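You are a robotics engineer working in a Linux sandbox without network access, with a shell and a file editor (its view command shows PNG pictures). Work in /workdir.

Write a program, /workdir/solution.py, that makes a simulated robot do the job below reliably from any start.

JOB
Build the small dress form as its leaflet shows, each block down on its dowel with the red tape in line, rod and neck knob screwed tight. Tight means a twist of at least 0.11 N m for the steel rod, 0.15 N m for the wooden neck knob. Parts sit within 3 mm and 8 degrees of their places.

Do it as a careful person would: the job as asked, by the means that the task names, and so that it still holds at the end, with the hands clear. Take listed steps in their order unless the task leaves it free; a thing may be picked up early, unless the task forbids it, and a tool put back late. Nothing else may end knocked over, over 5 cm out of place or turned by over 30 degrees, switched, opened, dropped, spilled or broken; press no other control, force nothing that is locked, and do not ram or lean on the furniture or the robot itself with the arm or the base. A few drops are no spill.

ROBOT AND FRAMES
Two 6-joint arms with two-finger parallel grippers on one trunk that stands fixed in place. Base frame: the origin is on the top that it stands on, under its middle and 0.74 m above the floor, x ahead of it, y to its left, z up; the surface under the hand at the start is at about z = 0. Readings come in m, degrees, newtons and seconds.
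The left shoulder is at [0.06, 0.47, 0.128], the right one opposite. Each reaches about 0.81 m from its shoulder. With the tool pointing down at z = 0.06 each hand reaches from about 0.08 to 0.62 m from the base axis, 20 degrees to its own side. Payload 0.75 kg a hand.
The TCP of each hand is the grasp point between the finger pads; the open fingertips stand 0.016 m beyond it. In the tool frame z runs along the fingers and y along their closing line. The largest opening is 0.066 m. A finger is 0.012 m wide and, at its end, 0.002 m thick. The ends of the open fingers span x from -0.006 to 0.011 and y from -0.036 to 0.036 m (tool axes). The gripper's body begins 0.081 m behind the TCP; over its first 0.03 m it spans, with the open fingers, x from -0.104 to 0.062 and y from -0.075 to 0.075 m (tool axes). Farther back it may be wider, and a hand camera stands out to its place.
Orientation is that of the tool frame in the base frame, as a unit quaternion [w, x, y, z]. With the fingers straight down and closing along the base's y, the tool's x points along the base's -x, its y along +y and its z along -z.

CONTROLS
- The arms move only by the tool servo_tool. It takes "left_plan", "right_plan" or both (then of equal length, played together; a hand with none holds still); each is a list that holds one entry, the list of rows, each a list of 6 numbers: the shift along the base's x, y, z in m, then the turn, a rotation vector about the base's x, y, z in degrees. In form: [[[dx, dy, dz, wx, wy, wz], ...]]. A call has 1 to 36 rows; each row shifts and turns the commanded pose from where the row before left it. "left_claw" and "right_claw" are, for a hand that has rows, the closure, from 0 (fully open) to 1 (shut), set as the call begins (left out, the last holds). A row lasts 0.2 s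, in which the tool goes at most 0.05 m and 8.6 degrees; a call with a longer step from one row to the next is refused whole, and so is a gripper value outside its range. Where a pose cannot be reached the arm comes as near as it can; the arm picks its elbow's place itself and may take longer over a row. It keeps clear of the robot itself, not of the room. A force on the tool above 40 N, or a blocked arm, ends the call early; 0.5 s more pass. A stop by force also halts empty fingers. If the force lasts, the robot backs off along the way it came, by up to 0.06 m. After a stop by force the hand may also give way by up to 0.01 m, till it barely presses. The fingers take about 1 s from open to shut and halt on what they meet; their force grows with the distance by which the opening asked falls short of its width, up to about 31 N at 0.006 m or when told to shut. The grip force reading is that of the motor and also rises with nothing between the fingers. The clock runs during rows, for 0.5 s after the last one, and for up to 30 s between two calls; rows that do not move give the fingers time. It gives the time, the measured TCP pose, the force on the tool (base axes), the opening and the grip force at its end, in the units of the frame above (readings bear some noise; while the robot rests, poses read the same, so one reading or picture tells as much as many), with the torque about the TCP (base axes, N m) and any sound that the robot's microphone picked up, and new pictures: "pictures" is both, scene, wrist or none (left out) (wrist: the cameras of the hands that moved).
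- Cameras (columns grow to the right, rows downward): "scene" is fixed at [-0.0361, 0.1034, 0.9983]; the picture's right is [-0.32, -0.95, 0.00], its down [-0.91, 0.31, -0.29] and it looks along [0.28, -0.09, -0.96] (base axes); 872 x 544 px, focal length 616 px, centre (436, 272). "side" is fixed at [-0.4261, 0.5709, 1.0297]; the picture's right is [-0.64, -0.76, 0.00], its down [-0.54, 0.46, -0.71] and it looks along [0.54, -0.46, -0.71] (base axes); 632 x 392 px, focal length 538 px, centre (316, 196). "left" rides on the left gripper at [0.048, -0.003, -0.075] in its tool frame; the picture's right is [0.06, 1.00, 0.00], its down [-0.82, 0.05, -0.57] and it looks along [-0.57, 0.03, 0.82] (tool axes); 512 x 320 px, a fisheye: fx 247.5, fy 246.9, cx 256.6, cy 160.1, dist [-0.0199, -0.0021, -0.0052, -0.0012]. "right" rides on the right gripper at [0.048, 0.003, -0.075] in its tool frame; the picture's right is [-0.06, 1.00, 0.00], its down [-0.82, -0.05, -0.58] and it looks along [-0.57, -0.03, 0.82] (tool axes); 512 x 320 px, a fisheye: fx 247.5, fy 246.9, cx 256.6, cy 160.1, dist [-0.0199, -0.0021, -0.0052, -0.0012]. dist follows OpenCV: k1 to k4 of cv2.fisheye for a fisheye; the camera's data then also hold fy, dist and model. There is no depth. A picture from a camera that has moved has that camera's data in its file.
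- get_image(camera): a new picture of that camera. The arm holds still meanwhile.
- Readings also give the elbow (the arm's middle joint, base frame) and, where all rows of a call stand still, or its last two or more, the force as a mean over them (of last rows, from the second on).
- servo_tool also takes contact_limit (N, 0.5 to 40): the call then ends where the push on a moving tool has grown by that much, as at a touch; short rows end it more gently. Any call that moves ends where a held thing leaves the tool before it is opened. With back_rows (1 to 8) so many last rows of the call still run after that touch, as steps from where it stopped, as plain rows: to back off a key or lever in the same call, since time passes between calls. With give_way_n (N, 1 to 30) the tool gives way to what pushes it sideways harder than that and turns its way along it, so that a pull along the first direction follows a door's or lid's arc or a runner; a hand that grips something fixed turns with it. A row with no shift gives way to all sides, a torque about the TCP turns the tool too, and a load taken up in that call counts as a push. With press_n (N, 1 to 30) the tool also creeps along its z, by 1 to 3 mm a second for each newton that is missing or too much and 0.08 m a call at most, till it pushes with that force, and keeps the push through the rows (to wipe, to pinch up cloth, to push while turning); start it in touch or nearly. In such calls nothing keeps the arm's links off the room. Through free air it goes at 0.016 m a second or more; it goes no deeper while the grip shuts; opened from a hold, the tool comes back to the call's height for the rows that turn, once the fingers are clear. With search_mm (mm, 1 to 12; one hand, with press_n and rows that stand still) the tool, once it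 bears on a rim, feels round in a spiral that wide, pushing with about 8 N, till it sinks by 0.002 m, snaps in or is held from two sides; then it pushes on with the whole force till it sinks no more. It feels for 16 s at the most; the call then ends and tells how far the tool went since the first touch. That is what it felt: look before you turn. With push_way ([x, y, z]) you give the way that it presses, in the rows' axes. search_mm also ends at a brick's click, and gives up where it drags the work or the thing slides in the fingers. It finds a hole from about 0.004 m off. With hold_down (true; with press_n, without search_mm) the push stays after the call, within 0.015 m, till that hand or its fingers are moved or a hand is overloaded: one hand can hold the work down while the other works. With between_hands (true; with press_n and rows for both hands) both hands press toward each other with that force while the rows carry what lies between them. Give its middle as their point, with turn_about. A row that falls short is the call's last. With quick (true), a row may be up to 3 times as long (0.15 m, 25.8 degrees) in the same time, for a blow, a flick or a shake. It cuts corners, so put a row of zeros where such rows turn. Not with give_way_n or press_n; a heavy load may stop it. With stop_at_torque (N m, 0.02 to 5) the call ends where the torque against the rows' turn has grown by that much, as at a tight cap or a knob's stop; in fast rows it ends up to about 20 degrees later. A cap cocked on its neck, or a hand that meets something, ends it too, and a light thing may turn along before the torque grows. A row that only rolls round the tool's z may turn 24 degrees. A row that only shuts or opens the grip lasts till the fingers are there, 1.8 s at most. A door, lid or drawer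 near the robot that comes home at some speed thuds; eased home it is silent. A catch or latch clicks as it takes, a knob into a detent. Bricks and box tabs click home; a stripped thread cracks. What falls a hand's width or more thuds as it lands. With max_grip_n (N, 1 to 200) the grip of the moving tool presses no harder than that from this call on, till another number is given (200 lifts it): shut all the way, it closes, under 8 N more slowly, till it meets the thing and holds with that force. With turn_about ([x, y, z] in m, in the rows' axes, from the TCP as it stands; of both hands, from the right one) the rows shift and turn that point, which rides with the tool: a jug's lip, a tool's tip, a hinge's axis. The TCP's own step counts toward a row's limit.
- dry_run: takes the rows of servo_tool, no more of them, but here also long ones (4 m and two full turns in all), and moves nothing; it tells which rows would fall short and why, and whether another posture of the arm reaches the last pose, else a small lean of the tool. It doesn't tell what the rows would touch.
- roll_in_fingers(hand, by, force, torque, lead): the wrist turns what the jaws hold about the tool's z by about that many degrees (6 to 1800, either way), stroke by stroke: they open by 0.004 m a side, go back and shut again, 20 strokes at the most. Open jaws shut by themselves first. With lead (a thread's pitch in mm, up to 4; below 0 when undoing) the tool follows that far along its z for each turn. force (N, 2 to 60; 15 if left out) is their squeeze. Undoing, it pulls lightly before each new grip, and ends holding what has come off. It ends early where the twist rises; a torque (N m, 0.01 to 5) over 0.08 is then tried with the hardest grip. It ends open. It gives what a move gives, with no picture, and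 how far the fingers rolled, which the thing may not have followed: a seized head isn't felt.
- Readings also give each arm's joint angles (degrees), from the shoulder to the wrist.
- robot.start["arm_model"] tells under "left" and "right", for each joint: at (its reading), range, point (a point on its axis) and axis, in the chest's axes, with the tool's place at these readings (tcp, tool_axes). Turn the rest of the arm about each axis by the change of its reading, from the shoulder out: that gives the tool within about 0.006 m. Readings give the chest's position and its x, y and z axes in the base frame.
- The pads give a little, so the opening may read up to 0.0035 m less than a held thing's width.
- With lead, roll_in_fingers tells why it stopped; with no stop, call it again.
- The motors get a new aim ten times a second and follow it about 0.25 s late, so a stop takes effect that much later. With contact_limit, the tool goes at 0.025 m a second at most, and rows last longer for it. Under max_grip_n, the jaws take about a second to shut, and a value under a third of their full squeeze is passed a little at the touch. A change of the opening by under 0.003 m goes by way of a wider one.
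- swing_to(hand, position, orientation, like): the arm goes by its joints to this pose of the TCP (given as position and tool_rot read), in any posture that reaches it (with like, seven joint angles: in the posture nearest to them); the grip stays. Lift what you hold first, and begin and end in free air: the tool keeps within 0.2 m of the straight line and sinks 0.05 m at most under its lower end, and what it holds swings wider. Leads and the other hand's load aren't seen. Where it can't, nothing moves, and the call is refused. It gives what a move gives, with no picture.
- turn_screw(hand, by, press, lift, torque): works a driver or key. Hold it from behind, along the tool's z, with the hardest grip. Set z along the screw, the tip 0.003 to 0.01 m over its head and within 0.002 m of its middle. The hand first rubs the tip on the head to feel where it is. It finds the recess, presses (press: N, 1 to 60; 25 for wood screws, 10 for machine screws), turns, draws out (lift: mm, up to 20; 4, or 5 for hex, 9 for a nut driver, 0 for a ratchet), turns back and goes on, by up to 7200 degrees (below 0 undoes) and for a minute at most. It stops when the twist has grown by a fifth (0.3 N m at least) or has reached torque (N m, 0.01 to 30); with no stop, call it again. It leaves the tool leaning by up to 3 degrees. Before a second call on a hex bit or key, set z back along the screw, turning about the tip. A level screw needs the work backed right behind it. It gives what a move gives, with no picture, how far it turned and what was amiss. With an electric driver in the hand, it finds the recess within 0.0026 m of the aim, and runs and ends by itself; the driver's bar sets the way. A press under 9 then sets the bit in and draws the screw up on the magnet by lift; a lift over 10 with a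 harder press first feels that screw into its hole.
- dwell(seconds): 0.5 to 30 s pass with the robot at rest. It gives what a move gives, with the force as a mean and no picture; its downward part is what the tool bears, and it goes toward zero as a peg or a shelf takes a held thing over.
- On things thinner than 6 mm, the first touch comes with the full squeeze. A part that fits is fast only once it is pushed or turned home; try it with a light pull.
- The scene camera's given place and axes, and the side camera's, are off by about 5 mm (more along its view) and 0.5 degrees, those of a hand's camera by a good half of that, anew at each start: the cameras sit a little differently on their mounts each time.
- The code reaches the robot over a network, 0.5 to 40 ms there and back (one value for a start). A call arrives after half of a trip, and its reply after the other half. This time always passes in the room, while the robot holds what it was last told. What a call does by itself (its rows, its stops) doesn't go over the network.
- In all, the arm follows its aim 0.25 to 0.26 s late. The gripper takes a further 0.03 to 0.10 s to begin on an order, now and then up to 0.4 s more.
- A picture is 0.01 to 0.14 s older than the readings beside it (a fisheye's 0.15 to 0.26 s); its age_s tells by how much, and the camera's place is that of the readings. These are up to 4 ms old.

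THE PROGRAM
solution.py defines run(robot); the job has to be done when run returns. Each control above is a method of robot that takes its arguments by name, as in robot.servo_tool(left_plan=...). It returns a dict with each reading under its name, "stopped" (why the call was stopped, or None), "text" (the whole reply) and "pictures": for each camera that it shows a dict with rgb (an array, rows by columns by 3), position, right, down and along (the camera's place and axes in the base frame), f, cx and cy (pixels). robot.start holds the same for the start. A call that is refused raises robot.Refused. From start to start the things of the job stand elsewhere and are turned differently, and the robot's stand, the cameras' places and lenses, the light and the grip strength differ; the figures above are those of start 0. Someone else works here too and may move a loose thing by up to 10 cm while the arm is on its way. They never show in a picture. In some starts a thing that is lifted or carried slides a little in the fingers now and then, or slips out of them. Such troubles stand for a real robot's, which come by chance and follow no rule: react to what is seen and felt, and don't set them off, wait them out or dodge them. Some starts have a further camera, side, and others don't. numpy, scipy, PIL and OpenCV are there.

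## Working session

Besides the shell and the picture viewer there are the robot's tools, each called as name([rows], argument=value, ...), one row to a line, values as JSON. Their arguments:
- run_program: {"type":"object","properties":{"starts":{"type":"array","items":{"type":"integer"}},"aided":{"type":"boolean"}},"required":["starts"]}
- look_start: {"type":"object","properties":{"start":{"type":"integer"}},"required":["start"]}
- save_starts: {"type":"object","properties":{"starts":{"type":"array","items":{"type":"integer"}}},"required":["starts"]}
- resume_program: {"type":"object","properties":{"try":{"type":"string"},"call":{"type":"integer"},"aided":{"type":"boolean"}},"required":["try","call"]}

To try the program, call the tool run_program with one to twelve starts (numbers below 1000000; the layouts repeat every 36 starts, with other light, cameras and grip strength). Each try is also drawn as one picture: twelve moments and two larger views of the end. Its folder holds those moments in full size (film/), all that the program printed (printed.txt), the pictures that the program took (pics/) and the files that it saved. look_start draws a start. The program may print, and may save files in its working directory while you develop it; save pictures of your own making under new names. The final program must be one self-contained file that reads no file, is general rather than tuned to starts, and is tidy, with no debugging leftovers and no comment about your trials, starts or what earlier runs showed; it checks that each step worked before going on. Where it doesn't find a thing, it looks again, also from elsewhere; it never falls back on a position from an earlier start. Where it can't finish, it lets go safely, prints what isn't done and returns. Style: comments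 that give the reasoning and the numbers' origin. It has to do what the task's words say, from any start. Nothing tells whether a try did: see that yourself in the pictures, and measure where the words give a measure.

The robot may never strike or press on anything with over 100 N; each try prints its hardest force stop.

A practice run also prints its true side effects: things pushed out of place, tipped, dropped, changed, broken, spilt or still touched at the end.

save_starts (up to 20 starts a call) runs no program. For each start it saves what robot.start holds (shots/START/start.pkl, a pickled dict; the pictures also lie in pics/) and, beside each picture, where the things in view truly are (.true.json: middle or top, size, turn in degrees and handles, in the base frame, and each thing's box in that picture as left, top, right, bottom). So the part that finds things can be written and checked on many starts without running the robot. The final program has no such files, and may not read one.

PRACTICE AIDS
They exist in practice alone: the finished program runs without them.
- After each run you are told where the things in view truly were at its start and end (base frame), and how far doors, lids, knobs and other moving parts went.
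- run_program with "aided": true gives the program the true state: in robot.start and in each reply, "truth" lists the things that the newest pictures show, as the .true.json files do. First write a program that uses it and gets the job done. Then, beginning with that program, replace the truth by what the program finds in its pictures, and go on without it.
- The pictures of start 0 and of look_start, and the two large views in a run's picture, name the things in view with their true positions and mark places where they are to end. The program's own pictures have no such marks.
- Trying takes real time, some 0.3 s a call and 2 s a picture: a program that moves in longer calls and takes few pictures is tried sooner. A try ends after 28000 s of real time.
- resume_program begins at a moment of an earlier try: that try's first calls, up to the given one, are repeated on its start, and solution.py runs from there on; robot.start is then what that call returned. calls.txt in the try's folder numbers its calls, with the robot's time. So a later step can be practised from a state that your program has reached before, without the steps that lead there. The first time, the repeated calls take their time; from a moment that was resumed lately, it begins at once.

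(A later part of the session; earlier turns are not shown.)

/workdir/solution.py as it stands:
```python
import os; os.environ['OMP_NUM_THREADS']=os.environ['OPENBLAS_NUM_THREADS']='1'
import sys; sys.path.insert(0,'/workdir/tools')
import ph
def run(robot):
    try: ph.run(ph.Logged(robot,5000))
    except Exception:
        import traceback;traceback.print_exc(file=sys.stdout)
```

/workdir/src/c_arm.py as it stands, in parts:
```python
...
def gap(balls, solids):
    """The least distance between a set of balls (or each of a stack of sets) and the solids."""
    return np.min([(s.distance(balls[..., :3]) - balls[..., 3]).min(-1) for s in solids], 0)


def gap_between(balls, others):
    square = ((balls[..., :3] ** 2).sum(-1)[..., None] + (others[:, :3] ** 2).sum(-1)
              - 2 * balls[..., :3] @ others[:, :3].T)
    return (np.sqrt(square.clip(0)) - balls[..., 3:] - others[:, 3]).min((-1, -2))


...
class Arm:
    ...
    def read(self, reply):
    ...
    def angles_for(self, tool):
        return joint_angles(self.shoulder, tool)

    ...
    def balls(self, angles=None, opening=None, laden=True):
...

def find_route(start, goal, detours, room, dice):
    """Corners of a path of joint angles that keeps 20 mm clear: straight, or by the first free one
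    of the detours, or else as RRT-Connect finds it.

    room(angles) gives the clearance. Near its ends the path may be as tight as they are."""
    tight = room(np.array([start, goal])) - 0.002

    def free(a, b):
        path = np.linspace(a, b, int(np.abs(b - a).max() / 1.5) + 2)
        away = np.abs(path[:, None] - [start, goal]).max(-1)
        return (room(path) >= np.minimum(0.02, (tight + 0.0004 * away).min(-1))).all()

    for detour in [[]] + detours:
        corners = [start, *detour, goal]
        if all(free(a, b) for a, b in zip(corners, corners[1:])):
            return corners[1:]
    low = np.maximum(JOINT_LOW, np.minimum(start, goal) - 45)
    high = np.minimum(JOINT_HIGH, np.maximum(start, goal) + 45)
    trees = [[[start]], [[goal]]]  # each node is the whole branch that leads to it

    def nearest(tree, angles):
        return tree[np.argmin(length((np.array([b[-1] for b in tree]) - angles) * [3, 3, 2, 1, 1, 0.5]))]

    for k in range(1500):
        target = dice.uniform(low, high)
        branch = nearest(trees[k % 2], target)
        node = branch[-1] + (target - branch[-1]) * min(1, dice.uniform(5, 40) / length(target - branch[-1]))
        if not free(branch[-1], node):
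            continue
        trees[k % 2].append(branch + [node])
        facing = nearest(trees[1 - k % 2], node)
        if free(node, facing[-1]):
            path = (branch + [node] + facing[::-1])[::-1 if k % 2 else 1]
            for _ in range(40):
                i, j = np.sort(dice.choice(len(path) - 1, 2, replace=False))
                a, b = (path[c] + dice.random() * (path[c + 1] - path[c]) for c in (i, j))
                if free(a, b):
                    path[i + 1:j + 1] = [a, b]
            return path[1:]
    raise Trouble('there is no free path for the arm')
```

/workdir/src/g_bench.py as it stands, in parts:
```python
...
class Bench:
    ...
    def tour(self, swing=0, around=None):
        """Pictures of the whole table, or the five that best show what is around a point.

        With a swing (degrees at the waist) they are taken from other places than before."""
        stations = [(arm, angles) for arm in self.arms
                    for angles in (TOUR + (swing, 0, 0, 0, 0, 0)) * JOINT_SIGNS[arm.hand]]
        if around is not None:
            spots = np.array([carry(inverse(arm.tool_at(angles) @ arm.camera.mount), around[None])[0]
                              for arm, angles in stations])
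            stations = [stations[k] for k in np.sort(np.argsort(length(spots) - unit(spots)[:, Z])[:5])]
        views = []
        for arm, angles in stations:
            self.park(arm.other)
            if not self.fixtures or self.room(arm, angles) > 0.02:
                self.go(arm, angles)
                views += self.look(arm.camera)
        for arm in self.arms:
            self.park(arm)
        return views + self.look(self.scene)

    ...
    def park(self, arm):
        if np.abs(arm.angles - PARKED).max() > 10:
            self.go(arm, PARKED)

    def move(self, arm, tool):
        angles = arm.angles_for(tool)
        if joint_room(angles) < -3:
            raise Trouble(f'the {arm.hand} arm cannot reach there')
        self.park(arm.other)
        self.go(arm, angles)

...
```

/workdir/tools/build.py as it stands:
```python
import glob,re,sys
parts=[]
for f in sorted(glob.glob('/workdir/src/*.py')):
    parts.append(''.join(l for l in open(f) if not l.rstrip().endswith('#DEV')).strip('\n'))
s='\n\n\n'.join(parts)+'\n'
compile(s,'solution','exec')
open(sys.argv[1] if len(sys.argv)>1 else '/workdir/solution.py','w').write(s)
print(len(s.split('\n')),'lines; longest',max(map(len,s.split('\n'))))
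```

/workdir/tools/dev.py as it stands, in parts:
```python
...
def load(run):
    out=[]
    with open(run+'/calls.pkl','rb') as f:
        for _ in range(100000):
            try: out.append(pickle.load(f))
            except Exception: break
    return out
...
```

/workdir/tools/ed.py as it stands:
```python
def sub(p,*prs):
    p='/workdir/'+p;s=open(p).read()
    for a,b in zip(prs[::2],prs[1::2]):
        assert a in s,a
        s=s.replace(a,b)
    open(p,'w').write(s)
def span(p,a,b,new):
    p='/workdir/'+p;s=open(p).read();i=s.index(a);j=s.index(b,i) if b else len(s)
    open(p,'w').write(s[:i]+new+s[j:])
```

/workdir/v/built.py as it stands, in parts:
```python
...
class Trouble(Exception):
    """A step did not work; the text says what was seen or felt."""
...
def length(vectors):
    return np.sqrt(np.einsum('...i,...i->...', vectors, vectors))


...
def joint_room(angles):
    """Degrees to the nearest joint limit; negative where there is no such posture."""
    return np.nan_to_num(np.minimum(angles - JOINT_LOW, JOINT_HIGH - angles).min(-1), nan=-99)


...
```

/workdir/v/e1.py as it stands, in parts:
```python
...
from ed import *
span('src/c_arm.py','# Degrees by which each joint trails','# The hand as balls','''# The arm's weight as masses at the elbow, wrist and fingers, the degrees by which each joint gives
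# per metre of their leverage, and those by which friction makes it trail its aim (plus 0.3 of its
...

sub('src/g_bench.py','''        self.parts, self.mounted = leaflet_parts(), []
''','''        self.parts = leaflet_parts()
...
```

```bash
cd /workdir && python3 - <<'E'
import sys; sys.path.insert(0,'tools')
from ed import *
span('src/c_arm.py',"def find_route(",None,'''def find_route(start, goal, detours, room, dice):
    """Corners of a path of joint angles that keeps 20 mm clear, or at a pinch 10 mm: straight, or by
    the first free one of the detours, or else as RRT-Connect finds it.

    room(angles) gives the clearance. Near its ends the path may be as tight as they are."""
    tight, clearance = room(np.array([start, goal])) - 0.002, 0.02

    def free_stretch(a, b):
        path = np.linspace(a, b, int(np.abs(b - a).max() / 1.5) + 2)[1:]
        away = np.abs(path[:, None] - [start, goal]).max(-1)
        clear = room(path) >= np.minimum(clearance, (tight + 0.02 * clearance * away).min(-1))
        return path[np.logical_and.accumulate(clear)], clear.all()

    def grow(tree, target, most):
        """Extends the branch nearest to the target toward it; returns that branch and if it got there."""
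        branch = tree[np.argmin(length((np.array([b[-1] for b in tree]) - target) * [3, 3, 2, 1, 1, 0.5]))]
        share = min(1, most / (length(target - branch[-1]) + 1e-9))
        stretch, arrived = free_stretch(branch[-1], branch[-1] + share * (target - branch[-1]))
        if len(stretch):
            branch = branch + [stretch[-1 if arrived else len(stretch) // 2]]
            tree.append(branch)
        return branch, arrived

    for detour in [[]] + detours:
        corners = [start, *detour, goal]
        if all(free_stretch(a, b)[1] for a, b in zip(corners, corners[1:])):
            return corners[1:]
    low = np.maximum(JOINT_LOW, np.minimum(start, goal) - 45)
    high = np.minimum(JOINT_HIGH, np.maximum(start, goal) + 45)
    trees = [[[start]], [[goal]]]  # each node is the whole branch that leads to it
    for k, clearance in enumerate(np.linspace(clearance, 0.01, 2000)):
        branch, _ = grow(trees[k % 2], dice.uniform(low, high), 40)
        facing, arrived = grow(trees[1 - k % 2], branch[-1], np.inf)
        if arrived:
            path = (branch + facing[::-1])[::-1 if k % 2 else 1]
            for _ in range(40):
                i, j = np.sort(dice.choice(len(path) - 1, 2, replace=False))
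                a, b = (path[c] + dice.random() * (path[c + 1] - path[c]) for c in (i, j))
                if free_stretch(a, b)[1]:
                    path[i + 1:j + 1] = [a, b]
            return path[1:]
    raise Trouble('there is no free path for the arm')
''')
E
cat > v/q3.py <<'E'
import sys; sys.path.insert(0,'tools')
from t_plan import *
P=pickle.load(open('v/r1.pkl','rb'))+pickle.load(open('v/r2.pkl','rb'))
for start,goal,det,arm,solids,c0,ok in P:
    if c0<300: continue
    ob=arm.other.balls();res=[];t0=time.time()
    for seed in range(6):
        cnt=[0]
        def room(a): cnt[0]+=1;b=arm.balls(a);return np.minimum(gap(b,solids),gap_between(b,ob)-.01)
        try: p=np.array([start]+find_route(start,goal,det,room,np.random.default_rng(seed)));res.append((cnt[0],int(np.abs(np.diff(p,axis=0)).max(1).sum())))
        except Trouble: res.append('F')
    print(c0,ok,res,round(time.time()-t0),flush=True)
E
timeout 500 python3 v/q3.py
```

```text
1917 False [(673, 165), (249, 111), (1337, 95), (989, 120), (887, 111), (643, 205)] 22
477 True [(1331, 139), (147, 138), (441, 159), (91, 152), (501, 130), (413, 225)] 14
374 True [(70, 95), (294, 121), (148, 114), (1162, 139), (718, 105), (128, 133)] 11
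1625 True [(189, 159), (1055, 168), (1303, 185), (317, 164), (249, 201), (179, 169)] 17
303 True [(193, 74), (377, 82), (209, 72), (147, 76), (183, 182), (67, 77)] 4
1453 True [(1410, 91), (1530, 140), (1850, 118), (1582, 134), (1158, 111), (1298, 84)] 36
1966 False [(3585, 180), (2401, 229), 'F', 'F', (2835, 234), (1523, 264)] 88
1917 False [(673, 165), (249, 111), (1337, 95), (989, 120), (887, 111), (643, 205)] 19
373 True [(269, 86), (75, 90), (153, 81), (165, 83), (177, 101), (67, 85)] 3
707 True [(760, 266), (224, 330), (502, 201), (360, 183), (518, 165), (182, 204)] 13
1199 True [(640, 160), (838, 135), (1472, 197), (312, 157), (1128, 136), (448, 139)] 19
408 True [(135, 234), (149, 236), (207, 236), (405, 369), (193, 239), (73, 279)] 8
```

```bash
cd /workdir && python3 - <<'E'
import sys; sys.path.insert(0,'tools')
from ed import *
sub('src/c_arm.py','''    def grow(tree, target, most):
        """Extends the branch nearest to the target toward it; returns that branch and if it got there."""
''','''    def grow(tree, target, share=1):
        """Extends the branch nearest to the target toward it; returns that branch and if it got there."""
''',"""        share = min(1, most / (length(target - branch[-1]) + 1e-9))
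""","","""        branch, _ = grow(trees[k % 2], dice.uniform(low, high), 40)
""","""        # Steps in which only some of the joints move find the way out of a narrow place sooner.
        branch, _ = grow(trees[k % 2], dice.uniform(low, high), 0.6 * dice.random(6) ** 3)
""")
E
timeout 500 python3 v/q3.py
```

```text
Traceback (most recent call last):
  File "/workdir/v/q3.py", line 10, in <module>
    try: p=np.array([start]+find_route(start,goal,det,room,np.random.default_rng(seed)));res.append((cnt[0],int(np.abs(np.diff(p,axis=0)).max(1).sum())))
                            ~~~~~~~~~~^^^^^^^^^^^^^^^^^^^^^^^^^^^^^^^^^^^^^^^^^^^^^^^^^
  File "/workdir/src/c_arm.py", line 252, in find_route
    facing, arrived = grow(trees[1 - k % 2], branch[-1], np.inf)
                      ~~~~^^^^^^^^^^^^^^^^^^^^^^^^^^^^^^^^^^^^^^
  File "/workdir/src/c_arm.py", line 236, in grow
    stretch, arrived = free_stretch(branch[-1], branch[-1] + share * (target - branch[-1]))
                       ~~~~~~~~~~~~^^^^^^^^^^^^^^^^^^^^^^^^^^^^^^^^^^^^^^^^^^^^^^^^^^^^^^^^
  File "/workdir/src/c_arm.py", line 228, in free_stretch
    path = np.linspace(a, b, int(np.abs(b - a).max() / 1.5) + 2)[1:]
                             ~~~^^^^^^^^^^^^^^^^^^^^^^^^^^^
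OverflowError: cannot convert float infinity to integer
```

```bash
cd /workdir && sed -i 's/branch\[-1\], np.inf)/branch[-1])/' src/c_arm.py && timeout 500 python3 v/q3.py
```

```text
1917 False [(739, 95), (217, 121), (187, 107), (177, 114), (811, 135), (851, 116)] 12
477 True [(1403, 211), (443, 130), (183, 131), (769, 155), (195, 129), (195, 160)] 13
374 True [(134, 152), (338, 115), (140, 132), (170, 128), (216, 121), (172, 104)] 4
1625 True [(707, 188), (443, 174), (433, 218), (545, 166), (193, 201), (1691, 205)] 19
303 True [(155, 76), (119, 73), (101, 74), (275, 74), (73, 74), (803, 202)] 4
1453 True [(772, 102), (1038, 94), (596, 142), (1224, 146), (776, 127), (1112, 116)] 17
1966 False [(1641, 174), (1267, 203), (3067, 173), (977, 179), (1251, 176), (1449, 184)] 40
1917 False [(739, 95), (217, 121), (187, 107), (177, 114), (811, 135), (851, 116)] 10
373 True [(155, 84), (119, 86), (165, 83), (221, 84), (71, 85), (255, 82)] 3
707 True [(460, 325), (478, 221), (972, 179), (182, 177), (900, 174), (258, 254)] 13
1199 True [(722, 168), (520, 261), (180, 140), (568, 208), (820, 214), (326, 151)] 13
408 True [(111, 254), (409, 270), (115, 260), (123, 286), (467, 318), (129, 310)] 8
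```

```bash
cd /workdir && python3 - <<'E'
import sys; sys.path.insert(0,'tools')
from ed import *
sub('src/g_bench.py',"""        angles = arm.angles_for(tool)
        if joint_room(angles) < -3:
            raise Trouble(f'the {arm.hand} arm cannot reach there')
        self.park(arm.other)
""","""        self.park(arm.other)
        angles = arm.angles_for(tool)
        if joint_room(angles) < -3 or self.room(arm, angles) < -0.005:
            raise Trouble(f'the {arm.hand} arm cannot reach there')
""")
E
(timeout 570 python3 tools/t_plan.py 4 7 12 13 15 16 18 20 29 28 2 21 > v/p1.txt 2>&1 & timeout 570 python3 tools/t_plan.py 22 23 24 25 27 32 33 34 35 30 31 65 > v/p2.txt 2>&1; wait; cat v/p1.txt v/p2.txt)
```

```text
4  RL R LL LL L LL L R RL 34s 4141
7  R R LL LL L LL L R RR 37s 4040
12  RL R LL LL LL L L R RL 32s 4155
13  R R LR LR RR R LR R R 36s 3906
15  R R RR L R LR L RR R 34s 3844
16  RL R LL LL LL L L L RL 29s 3999
18  R R L L L LL L R R 21s 3665
20  RL L LL LL LL L L R RL 31s 4157
29  R R R LL L L LL R ~R(40)R 38s 3776
28  RL R LL LL L L LL ~R(40)R RL 38s 4186
2  RL R LR ~LLR LR L L L RL 40s 4191
21  RL R L LRL L ~>~>L LL L RL 44s 4304
22  R R LR LR R L L R R 23s 3832
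23  R R LL LL L L LL R R 25s 3899
24  R R L LL LL LL L R RR 30s 3982
25  R R LL L L LL L RR RR 40s 3963
27  R R L L LL L L R R 27s 3766
32  R R LL LL LL LL L R LR 31s 3999
33  RL L L L LL LL L R RL 23s 3929
34  R R R LL LL L LL R R 29s 3841
35  R R RL LL LL L L R ~>R(90)LR 63s 4181
30  RL R LL L LL L ~LL R RL 39s 4107
31  R R LL LL LL L L R ~RR 39s 4110
65  R R R LL L L LL R ~>R(90)RR 51s 3929
```

```bash
cd /workdir && python3 tools/build.py && cp -r src v/src_024 && cp solution.py v/solution_024.py && cat > tools/names.py <<'E'
# undefined / unused global names and unknown attributes in the built file
import ast,builtins,sys,re
s=open(sys.argv[1]).read();t=ast.parse(s)
defined=set(dir(builtins));used=set();attrs=set();own=set()
for n in ast.walk(t):
    if isinstance(n,(ast.FunctionDef,ast.ClassDef)): defined.add(n.name);own.add(n.name)
    elif isinstance(n,ast.arg): defined.add(n.arg)
    elif isinstance(n,ast.alias): defined.add(n.asname or n.name);own.add(n.asname or n.name)
    elif isinstance(n,ast.ExceptHandler) and n.name: defined.add(n.name)
    elif isinstance(n,ast.Name): (used if isinstance(n.ctx,ast.Load) else own).add(n.id)
    elif isinstance(n,ast.Attribute):
        if isinstance(n.ctx,ast.Store): own.add(n.attr)
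        else:
            attrs.add(n.attr)
print('undefined',used-defined-own);print('unused',own-used-attrs)
print('self attrs',set(re.findall(r'\b(?:self|arm|build|part)\.(\w+)',s))-own)
E
python3 tools/names.py solution.py; grep -n 'print(' solution.py
```

```text
2152 lines; longest 128
undefined set()
unused {'_', 'run'}
self attrs set()
1992:                print(f'The {part.name} is tightened with {twists[-1]:.2f} N m.')
2129:                print(f'{part.name}, attempt {self.setbacks + 1}: {trouble}')
2147:        print('The dress form is built.')
2149:        print(f"Not done: {', '.join(part.name for part in to_do)} ({reason}).")
```

run_program(starts=[76,79,84,85,87,88,90,92,94,95,96,97])

```text
start 76: the program ran to its end; ended at 1528 s after 915 calls; force stops 0; side effects: none; picture: runs/024_start76/film.png
truly, at the start (base frame, m): dress form foot middle [0.242, 0.085, 0.017], turned 92.0 degrees; turned wooden riser middle [0.309, -0.265, 0.021], turned 173.0 degrees; hip block middle [0.376, 0.245, 0.035], turned -84.0 degrees; high hip block middle [0.213, 0.368, 0.032], turned 108.0 degrees; waist block middle [0.122, 0.24, 0.022], turned 167.0 degrees; bust block middle [0.339, 0.406, 0.039], turned 178.0 degrees; shoulder block middle [0.268, 0.205, 0.031], turned -173.0 degrees; neck piece middle [0.176, -0.08, 0.014], turned 27.0 degrees; steel rod middle [0.36, -0.215, 0.149], turned 90.0 degrees; wooden neck knob middle [0.176, -0.276, 0.015], turned -117.0 degrees; block board middle [0.29, 0.305, 0.006], turned -90.0 degrees; orange t-shirt middle [0.543, -0.294, 0.029], its own corners (two of the hem, then the upper outer ends) [[0.523, -0.342, 0.002], [0.529, -0.276, 0.001], [0.523, -0.208, 0.001], [0.581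, -0.359, 0.001]], the middle of its top edge [0.558, -0.239, 0.022], 20% lying open; green t-shirt middle [0.533, 0.404, 0.029], its own corners (two of the hem, then the upper outer ends) [[0.553, 0.452, 0.002], [0.547, 0.386, 0.001], [0.553, 0.318, 0.001], [0.495, 0.469, 0.001]], the middle of its top edge [0.518, 0.349, 0.022], 20% lying open; stem board middle [0.29, -0.165, 0.012], turned -90.0 degrees; dress form leaflet middle [0.525, 0.055, 0.133], turned -90.0 degrees; folded brown shorts middle [0.482, 0.381, 0.627], turned -91.0 degrees
truly, at the end (base frame, m): dress form foot middle [0.241, 0.085, 0.017], turned 91.0 degrees; turned wooden riser middle [0.241, 0.085, 0.063], turned 2.0 degrees; hip block middle [0.239, 0.085, 0.102], turned 66.0 degrees; high hip block middle [0.24, 0.085, 0.137], turned 66.0 degrees; waist block middle [0.241, 0.085, 0.17], turned 66.0 degrees; bust block middle [0.243, 0.083, 0.21], turned 64.0 degrees; shoulder block middle [0.241, 0.084, 0.248], turned 65.0 degrees; neck piece middle [0.24, 0.085, 0.276], turned -5.0 degrees; steel rod middle [0.241, 0.085, 0.159], turned -151.0 degrees; wooden neck knob middle [0.241, 0.085, 0.299], turned -16.0 degrees; folded brown shorts middle [0.482, 0.381, 0.627], turned -91.0 degrees; folded teal shorts middle [0.485, 0.378, 0.643], turned -89.0 degrees; folded blue t-shirt middle [0.505, -0.266, 0.63], turned -91.0 degrees; green t-shirt middle [0.533, 0.404, 0.029], its own corners (two of the hem, then the upper outer ends) [[0.553, 0.452, 0.002], [0.547, 0.386, 0.001], [0.553, 0.318, 0.001], [0.495, 0.469, 0.001]], the middle of its top edge [0.518, 0.349, 0.022], 20% lying open; folded yellow t-shirt middle [0.495, -0.27, 0.651], turned -89.0 degrees; orange t-shirt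 middle [0.543, -0.294, 0.029], its own corners (two of the hem, then the upper outer ends) [[0.523, -0.342, 0.002], [0.529, -0.276, 0.001], [0.523, -0.208, 0.001], [0.581, -0.359, 0.001]], the middle of its top edge [0.558, -0.239, 0.022], 20% lying open
The rod is tightened with 0.21 N m.
The neck knob is tightened with 0.25 N m.
The dress form is built.

start 79: the program ran to its end; ended at 1466 s after 850 calls; force stops 0; side effects: none; picture: runs/024_start79/film.png
truly, at the start (base frame, m): dress form foot middle [0.277, -0.067, 0.017], turned -68.0 degrees; turned wooden riser middle [0.125, -0.299, 0.016], turned -40.0 degrees; hip block middle [0.326, 0.145, 0.035], turned -84.0 degrees; high hip block middle [0.229, 0.323, 0.032], turned 111.0 degrees; waist block middle [0.131, 0.161, 0.034], turned -58.0 degrees; bust block middle [0.323, 0.267, 0.039], turned -94.0 degrees; shoulder block middle [0.239, 0.143, 0.031], turned -87.0 degrees; neck piece middle [0.333, -0.37, 0.009], turned -12.0 degrees; steel rod middle [0.315, -0.305, 0.149], turned 92.0 degrees; wooden neck knob middle [0.18, -0.369, 0.015], turned 173.0 degrees; dress form leaflet middle [0.475, -0.045, 0.133], turned -90.0 degrees; block board middle [0.24, 0.205, 0.006], turned -90.0 degrees; stem board middle [0.244, -0.257, 0.012], turned -88.0 degrees; green t-shirt middle [0.483, 0.304, 0.029], its own corners (two of the hem, then the upper outer ends) [[0.503, 0.352, 0.002], [0.497, 0.286, 0.001], [0.503, 0.218, 0.001], [0.445, 0.369, 0.001]], the middle of its top edge [0.468, 0.249, 0.022], 20% lying open; orange t-shirt middle [0.493, -0.394, 0.029], its own corners (two of the hem, then the upper outer ends) [[0.473, -0.442, 0.002], [0.479, -0.376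, 0.001], [0.473, -0.308, 0.001], [0.531, -0.459, 0.001]], the middle of its top edge [0.508, -0.339, 0.022], 20% lying open; thread stand base middle [0.375, -0.045, 0.638], turned -90.0 degrees
truly, at the end (base frame, m): dress form foot middle [0.25, -0.104, 0.017], turned -72.0 degrees; turned wooden riser middle [0.25, -0.104, 0.063], turned 161.0 degrees; hip block middle [0.252, -0.105, 0.102], turned -112.0 degrees; high hip block middle [0.251, -0.105, 0.137], turned -112.0 degrees; waist block middle [0.25, -0.104, 0.17], turned -111.0 degrees; bust block middle [0.247, -0.103, 0.21], turned -111.0 degrees; shoulder block middle [0.249, -0.104, 0.248], turned -112.0 degrees; neck piece middle [0.25, -0.104, 0.276], turned -66.0 degrees; steel rod middle [0.25, -0.104, 0.159], turned -62.0 degrees; wooden neck knob middle [0.25, -0.104, 0.299], turned 128.0 degrees; folded blue t-shirt middle [0.455, -0.366, 0.63], turned -91.0 degrees; orange t-shirt middle [0.493, -0.394, 0.029], its own corners (two of the hem, then the upper outer ends) [[0.473, -0.442, 0.002], [0.479, -0.376, 0.001], [0.473, -0.308, 0.001], [0.531, -0.459, 0.001]], the middle of its top edge [0.508, -0.339, 0.022], 20% lying open; green t-shirt middle [0.483, 0.304, 0.029], its own corners (two of the hem, then the upper outer ends) [[0.503, 0.352, 0.002], [0.497, 0.286, 0.001], [0.503, 0.218, 0.001], [0.445, 0.369, 0.001]], the middle of its top edge [0.468, 0.249, 0.022], 20% lying open; purple shorts middle [0.315, 0.584, 0.022], its own corners (two of the hem, then the upper outer ends) [[0.292, 0.528, 0.002], [0.297, 0.637, 0.001], [0.32, 0.631, 0.015], [0.342, 0.623, 0.001]], the middle of its top edge [0.299, 0.67, 0.024], 29% lying open
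The rod is tightened with 0.29 N m.
The neck knob is tightened with 0.22 N m.
The dress form is built.

start 84: the program ran to its end; ended at 575 s after 300 calls; force stops 0; side effects: none; picture: runs/024_start84/film.png
truly, at the start (base frame, m): dress form foot middle [0.249, -0.033, 0.017], turned -91.0 degrees; turned wooden riser middle [0.283, 0.107, 0.016], turned -19.0 degrees; hip block middle [0.326, 0.195, 0.035], turned -84.0 degrees; high hip block middle [0.191, 0.329, 0.032], turned -98.0 degrees; waist block middle [0.086, 0.228, 0.028], turned -7.0 degrees; bust block middle [0.323, 0.317, 0.039], turned -94.0 degrees; shoulder block middle [0.213, 0.2, 0.031], turned 38.0 degrees; neck piece middle [0.117, -0.142, 0.009], turned 31.0 degrees; steel rod middle [0.325, -0.251, 0.149], turned 88.0 degrees; wooden neck knob middle [0.225, -0.328, 0.015], turned -29.0 degrees; dress form leaflet middle [0.475, 0.005, 0.133], turned -90.0 degrees; green t-shirt middle [0.483, 0.354, 0.029], its own corners (two of the hem, then the upper outer ends) [[0.503, 0.402, 0.002], [0.497, 0.336, 0.001], [0.503, 0.268, 0.001], [0.445, 0.419, 0.001]], the middle of its top edge [0.468, 0.299, 0.022], 20% lying open; stem board middle [0.257, -0.199, 0.012], turned -92.0 degrees; block board middle [0.24, 0.255, 0.006], turned -90.0 degrees; orange t-shirt middle [0.493, -0.344, 0.029], its own corners (two of the hem, then the upper outer ends) [[0.473, -0.392, 0.002], [0.479, -0.326, 0.001], [0.473, -0.258, 0.001], [0.531, -0.409, 0.001]], the middle of its top edge [0.508, -0.289, 0.022], 20% lying open; purple shorts middle [0.315, 0.634, 0.022], its own corners (two of the hem, then the upper outer ends) [[0.292, 0.578, 0.002], [0.297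, 0.687, 0.001], [0.32, 0.681, 0.015], [0.342, 0.673, 0.001]], the middle of its top edge [0.299, 0.72, 0.024], 29% lying open
truly, at the end (base frame, m): dress form foot middle [0.176, 0.056, 0.017], turned -93.0 degrees; turned wooden riser middle [0.283, 0.107, 0.016], turned -19.0 degrees; hip block middle [0.326, 0.195, 0.035], turned -84.0 degrees; high hip block middle [0.191, 0.329, 0.032], turned -98.0 degrees; waist block middle [0.086, 0.228, 0.028], turned -7.0 degrees; bust block middle [0.323, 0.317, 0.039], turned -94.0 degrees; shoulder block middle [0.213, 0.2, 0.031], turned 38.0 degrees; neck piece middle [0.117, -0.142, 0.009], turned 31.0 degrees; steel rod middle [0.033, -0.084, 0.009], turned 87.0 degrees; wooden neck knob middle [0.225, -0.328, 0.015], turned -29.0 degrees; green t-shirt middle [0.483, 0.354, 0.029], its own corners (two of the hem, then the upper outer ends) [[0.503, 0.402, 0.002], [0.497, 0.336, 0.001], [0.503, 0.268, 0.001], [0.445, 0.419, 0.001]], the middle of its top edge [0.468, 0.299, 0.022], 20% lying open; orange t-shirt middle [0.493, -0.344, 0.029], its own corners (two of the hem, then the upper outer ends) [[0.473, -0.392, 0.002], [0.479, -0.326, 0.001], [0.473, -0.258, 0.001], [0.531, -0.409, 0.001]], the middle of its top edge [0.508, -0.289, 0.022], 20% lying open; purple shorts middle [0.315, 0.634, 0.022], its own corners (two of the hem, then the upper outer ends) [[0.292, 0.578, 0.002], [0.297, 0.687, 0.001], [0.32, 0.681, 0.015], [0.342, 0.673, 0.001]], the middle of its top edge [0.299, 0.72, 0.024], 29% lying open; block board middle [0.24, 0.255, 0.006], turned -90.0 degrees
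Not done: rod, riser, hip block, high hip block, waist block, bust block, shoulder block, neck piece, neck knob (the rod is nowhere to be seen).

start 85: the program ran to its end; ended at 1487 s after 920 calls; force stops 0; side effects: none; picture: runs/024_start85/film.png
truly, at the start (base frame, m): dress form foot middle [0.207, -0.127, 0.017], turned -101.0 degrees; turned wooden riser middle [0.34, -0.353, 0.028], turned -143.0 degrees; hip block middle [0.108, 0.052, 0.023], turned -178.0 degrees; high hip block middle [0.247, 0.206, 0.032], turned 137.0 degrees; waist block middle [0.205, 0.089, 0.034], turned -178.0 degrees; bust block middle [0.363, -0.079, 0.027], turned -91.0 degrees; shoulder block middle [0.289, 0.043, 0.031], turned -87.0 degrees; neck piece middle [0.212, -0.246, 0.009], turned 49.0 degrees; steel rod middle [0.36, -0.415, 0.149], turned 90.0 degrees; wooden neck knob middle [0.373, -0.255, 0.015], turned -171.0 degrees; block board middle [0.29, 0.105, 0.006], turned -90.0 degrees; stem board middle [0.29, -0.365, 0.012], turned -90.0 degrees; dress form leaflet middle [0.535, -0.119, 0.133], turned -90.0 degrees; green t-shirt middle [0.533, 0.204, 0.029], its own corners (two of the hem, then the upper outer ends) [[0.553, 0.252, 0.002], [0.547, 0.186, 0.001], [0.553, 0.118, 0.001], [0.495, 0.269, 0.001]], the middle of its top edge [0.518, 0.149, 0.022], 20% lying open; thread stand base middle [0.425, -0.145, 0.638], turned -90.0 degrees; orange t-shirt middle [0.543, -0.494, 0.029], its own corners (two of the hem, then the upper outer ends) [[0.523, -0.542, 0.002], [0.529, -0.476, 0.001], [0.523, -0.408, 0.001], [0.581, -0.559, 0.001]], the middle of its top edge [0.558, -0.439, 0.022], 20% lying open
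truly, at the end (base frame, m): dress form foot middle [0.208, -0.127, 0.017], turned -102.0 degrees; turned wooden riser middle [0.208, -0.126, 0.063], turned 59.0 degrees; hip block middle [0.208, -0.128, 0.102], turned -166.0 degrees; high hip block middle [0.208, -0.128, 0.137], turned -165.0 degrees; waist block middle [0.208, -0.126, 0.17], turned -167.0 degrees; bust block middle [0.207, -0.123, 0.21], turned -167.0 degrees; shoulder block middle [0.208, -0.126, 0.248], turned -167.0 degrees; neck piece middle [0.208, -0.127, 0.276], turned 135.0 degrees; steel rod middle [0.208, -0.127, 0.159], turned -63.0 degrees; wooden neck knob middle [0.208, -0.127, 0.299], turned -54.0 degrees; purple shorts middle [0.365, 0.484, 0.022], its own corners (two of the hem, then the upper outer ends) [[0.342, 0.428, 0.002], [0.347, 0.537, 0.001], [0.37, 0.531, 0.015], [0.392, 0.523, 0.001]], the middle of its top edge [0.349, 0.57, 0.024], 29% lying open; orange t-shirt middle [0.543, -0.494, 0.029], its own corners (two of the hem, then the upper outer ends) [[0.523, -0.542, 0.002], [0.529, -0.476, 0.001], [0.523, -0.408, 0.001], [0.581, -0.559, 0.001]], the middle of its top edge [0.558, -0.439, 0.022], 20% lying open; folded brown shorts middle [0.482, 0.181, 0.627], turned -91.0 degrees; stem board middle [0.291, -0.365, 0.012], turned -90.0 degrees; folded teal shorts middle [0.485, 0.178, 0.643], turned -89.0 degrees; thread stand base middle [0.425, -0.145, 0.638], turned -90.0 degrees
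The rod is tightened with 0.22 N m.
The neck knob is tightened with 0.21 N m.
The dress form is built.

start 87: the program ran to its end; ended at 1502 s after 885 calls; force stops 0; side effects: none; picture: runs/024_start87/film.png
truly, at the start (base frame, m): dress form foot middle [0.21, -0.077, 0.017], turned -77.0 degrees; turned wooden riser middle [0.16, -0.291, 0.016], turned 86.0 degrees; hip block middle [0.376, 0.095, 0.035], turned -84.0 degrees; high hip block middle [0.296, 0.308, 0.02], turned -176.0 degrees; waist block middle [0.355, -0.114, 0.022], turned 84.0 degrees; bust block middle [0.373, 0.217, 0.039], turned -94.0 degrees; shoulder block middle [0.294, 0.113, 0.031], turned 94.0 degrees; neck piece middle [0.145, -0.345, 0.009], turned 52.0 degrees; steel rod middle [0.36, -0.365, 0.149], turned 90.0 degrees; wooden neck knob middle [0.38, -0.008, 0.015], turned 163.0 degrees; block board middle [0.29, 0.155, 0.006], turned -90.0 degrees; dress form leaflet middle [0.527, -0.121, 0.133], turned -91.0 degrees; stem board middle [0.29, -0.315, 0.012], turned -90.0 degrees; green t-shirt middle [0.533, 0.254, 0.029], its own corners (two of the hem, then the upper outer ends) [[0.553, 0.302, 0.002], [0.547, 0.236, 0.001], [0.553, 0.168, 0.001], [0.495, 0.319, 0.001]], the middle of its top edge [0.518, 0.199, 0.022], 20% lying open; thread stand base middle [0.425, -0.095, 0.638], turned -90.0 degrees; folded blue t-shirt middle [0.505, -0.416, 0.63], turned -91.0 degrees
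truly, at the end (base frame, m): dress form foot middle [0.21, -0.078, 0.017], turned -78.0 degrees; turned wooden riser middle [0.21, -0.078, 0.063], turned 54.0 degrees; hip block middle [0.209, -0.078, 0.102], turned 110.0 degrees; high hip block middle [0.209, -0.078, 0.137], turned 111.0 degrees; waist block middle [0.21, -0.077, 0.17], turned 111.0 degrees; bust block middle [0.213, -0.077, 0.21], turned 110.0 degrees; shoulder block middle [0.211, -0.077, 0.248], turned 110.0 degrees; neck piece middle [0.21, -0.078, 0.276], turned 17.0 degrees; steel rod middle [0.21, -0.078, 0.159], turned -50.0 degrees; wooden neck knob middle [0.21, -0.078, 0.299], turned -69.0 degrees; folded blue t-shirt middle [0.505, -0.416, 0.63], turned -91.0 degrees; folded yellow t-shirt middle [0.495, -0.42, 0.651], turned -89.0 degrees; purple shorts middle [0.365, 0.534, 0.022], its own corners (two of the hem, then the upper outer ends) [[0.342, 0.478, 0.002], [0.347, 0.587, 0.001], [0.37, 0.581, 0.015], [0.392, 0.573, 0.001]], the middle of its top edge [0.349, 0.62, 0.024], 29% lying open; orange t-shirt middle [0.543, -0.444, 0.029], its own corners (two of the hem, then the upper outer ends) [[0.523, -0.492, 0.002], [0.529, -0.426, 0.001], [0.523, -0.358, 0.001], [0.581, -0.509, 0.001]], the middle of its top edge [0.558, -0.389, 0.022], 20% lying open; stem board middle [0.29, -0.315, 0.012], turned -90.0 degrees; green t-shirt middle [0.533, 0.254, 0.029], its own corners (two of the hem, then the upper outer ends) [[0.553, 0.302, 0.002], [0.547, 0.236, 0.001], [0.553, 0.168, 0.001], [0.495, 0.319, 0.001]], the middle of its top edge [0.518, 0.199, 0.022], 20% lying open
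The rod is tightened with 0.25 N m.
riser, attempt 1: the right arm stopped: stopped in row 17 (right hand): the held thing left the tool; the commanded pose is now the measured one
The neck knob is tightened with 0.27 N m.
The dress form is built.

start 88: the program ran to its end; ended at 1560 s after 930 calls; force stops 0; side effects: none; picture: runs/024_start88/film.png
truly, at the start (base frame, m): dress form foot middle [0.279, 0.037, 0.017], turned -98.0 degrees; turned wooden riser middle [0.247, -0.102, 0.016], turned -163.0 degrees; hip block middle [0.406, 0.21, 0.035], turned -84.0 degrees; high hip block middle [0.269, 0.375, 0.032], turned 22.0 degrees; waist block middle [0.417, 0.069, 0.022], turned -26.0 degrees; bust block middle [0.404, 0.332, 0.039], turned -94.0 degrees; shoulder block middle [0.318, 0.208, 0.031], turned -87.0 degrees; neck piece middle [0.432, -0.147, 0.021], turned -10.0 degrees; steel rod middle [0.417, -0.241, 0.149], turned 95.0 degrees; wooden neck knob middle [0.164, -0.098, 0.015], turned -109.0 degrees; stem board middle [0.344, -0.197, 0.012], turned -85.0 degrees; block board middle [0.32, 0.27, 0.006], turned -90.0 degrees; dress form leaflet middle [0.571, 0.028, 0.133], turned -90.0 degrees; thread stand base middle [0.475, 0.005, 0.638], turned -90.0 degrees; green t-shirt middle [0.583, 0.354, 0.029], its own corners (two of the hem, then the upper outer ends) [[0.603, 0.402, 0.002], [0.597, 0.336, 0.001], [0.603, 0.268, 0.001], [0.545, 0.419, 0.001]], the middle of its top edge [0.568, 0.299, 0.022], 20% lying open; orange t-shirt middle [0.593, -0.344, 0.029], its own corners (two of the hem, then the upper outer ends) [[0.573, -0.392, 0.002], [0.579, -0.326, 0.001], [0.573, -0.258, 0.001], [0.631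, -0.409, 0.001]], the middle of its top edge [0.608, -0.289, 0.022], 20% lying open
truly, at the end (base frame, m): dress form foot middle [0.197, 0.08, 0.017], turned -88.0 degrees; turned wooden riser middle [0.197, 0.08, 0.063], turned -147.0 degrees; hip block middle [0.199, 0.079, 0.102], turned -120.0 degrees; high hip block middle [0.199, 0.079, 0.137], turned -119.0 degrees; waist block middle [0.197, 0.079, 0.17], turned -120.0 degrees; bust block middle [0.194, 0.081, 0.21], turned -118.0 degrees; shoulder block middle [0.197, 0.081, 0.248], turned -121.0 degrees; neck piece middle [0.198, 0.08, 0.276], turned 34.0 degrees; steel rod middle [0.197, 0.08, 0.159], turned -155.0 degrees; wooden neck knob middle [0.197, 0.08, 0.299], turned 103.0 degrees; folded brown shorts middle [0.532, 0.331, 0.627], turned -91.0 degrees; folded teal shorts middle [0.535, 0.328, 0.643], turned -89.0 degrees; folded blue t-shirt middle [0.555, -0.316, 0.63], turned -91.0 degrees; folded yellow t-shirt middle [0.545, -0.32, 0.651], turned -89.0 degrees; red tape gun middle [0.54, 0.661, 0.649], turned -90.0 degrees; purple shorts middle [0.415, 0.634, 0.022], its own corners (two of the hem, then the upper outer ends) [[0.392, 0.578, 0.002], [0.397, 0.687, 0.001], [0.42, 0.681, 0.015], [0.442, 0.673, 0.001]], the middle of its top edge [0.399, 0.72, 0.024], 29% lying open
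The rod is tightened with 0.24 N m.
shoulder block, attempt 1: the left arm stopped: stopped in row 10 (left hand): the held thing left the tool; the commanded pose is now the measured one
The neck knob is tightened with 0.29 N m.
The dress form is built.

start 90: the program ran to its end; ended at 1353 s after 851 calls; force stops 0; side effects: none; picture: runs/024_start90/film.png
truly, at the start (base frame, m): dress form foot middle [0.199, -0.054, 0.017], turned -105.0 degrees; turned wooden riser middle [0.17, -0.341, 0.016], turned -126.0 degrees; hip block middle [0.376, 0.145, 0.035], turned -84.0 degrees; high hip block middle [0.232, 0.109, 0.032], turned -138.0 degrees; waist block middle [0.375, -0.013, 0.022], turned -73.0 degrees; bust block middle [0.377, 0.352, 0.033], turned -57.0 degrees; shoulder block middle [0.192, 0.254, 0.031], turned 169.0 degrees; neck piece middle [0.161, -0.224, 0.009], turned 59.0 degrees; steel rod middle [0.36, -0.315, 0.149], turned 90.0 degrees; wooden neck knob middle [0.23, -0.262, 0.027], turned -98.0 degrees; block board middle [0.29, 0.205, 0.006], turned -90.0 degrees; stem board middle [0.29, -0.265, 0.012], turned -90.0 degrees; dress form leaflet middle [0.532, -0.025, 0.133], turned -91.0 degrees; green t-shirt middle [0.533, 0.304, 0.029], its own corners (two of the hem, then the upper outer ends) [[0.553, 0.352, 0.002], [0.547, 0.286, 0.001], [0.553, 0.218, 0.001], [0.495, 0.369, 0.001]], the middle of its top edge [0.518, 0.249, 0.022], 20% lying open; orange t-shirt middle [0.543, -0.394, 0.029], its own corners (two of the hem, then the upper outer ends) [[0.523, -0.442, 0.002], [0.529, -0.376, 0.001], [0.523, -0.308, 0.001], [0.581, -0.459, 0.001]], the middle of its top edge [0.558, -0.339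, 0.022], 20% lying open; folded brown shorts middle [0.482, 0.281, 0.627], turned -91.0 degrees
truly, at the end (base frame, m): dress form foot middle [0.198, -0.063, 0.017], turned -115.0 degrees; turned wooden riser middle [0.198, -0.062, 0.063], turned 161.0 degrees; hip block middle [0.199, -0.064, 0.102], turned -131.0 degrees; high hip block middle [0.199, -0.064, 0.137], turned -130.0 degrees; waist block middle [0.197, -0.063, 0.17], turned -131.0 degrees; bust block middle [0.195, -0.06, 0.21], turned -131.0 degrees; shoulder block middle [0.196, -0.061, 0.248], turned -130.0 degrees; neck piece middle [0.198, -0.062, 0.276], turned 154.0 degrees; steel rod middle [0.198, -0.063, 0.159], turned -66.0 degrees; wooden neck knob middle [0.198, -0.063, 0.299], turned -29.0 degrees; red tape gun middle [0.49, 0.611, 0.649], turned -90.0 degrees; folded brown shorts middle [0.482, 0.281, 0.627], turned -91.0 degrees; orange t-shirt middle [0.543, -0.394, 0.029], its own corners (two of the hem, then the upper outer ends) [[0.523, -0.442, 0.002], [0.529, -0.376, 0.001], [0.523, -0.308, 0.001], [0.581, -0.459, 0.001]], the middle of its top edge [0.558, -0.339, 0.022], 20% lying open; purple shorts middle [0.365, 0.584, 0.022], its own corners (two of the hem, then the upper outer ends) [[0.342, 0.528, 0.002], [0.347, 0.637, 0.001], [0.37, 0.631, 0.015], [0.392, 0.623, 0.001]], the middle of its top edge [0.349, 0.67, 0.024], 29% lying open; green t-shirt middle [0.533, 0.304, 0.029], its own corners (two of the hem, then the upper outer ends) [[0.553, 0.352, 0.002], [0.547, 0.286, 0.001], [0.553, 0.218, 0.001], [0.495, 0.369, 0.001]], the middle of its top edge [0.518, 0.249, 0.022], 20% lying open; stem board middle [0.29, -0.265, 0.012], turned -90.0 degrees
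The rod is tightened with 0.22 N m.
The neck knob is tightened with 0.23 N m.
The dress form is built.

start 92: the program ran to its end; ended at 1737 s after 1036 calls; force stops 0; side effects: none; picture: runs/024_start92/film.png
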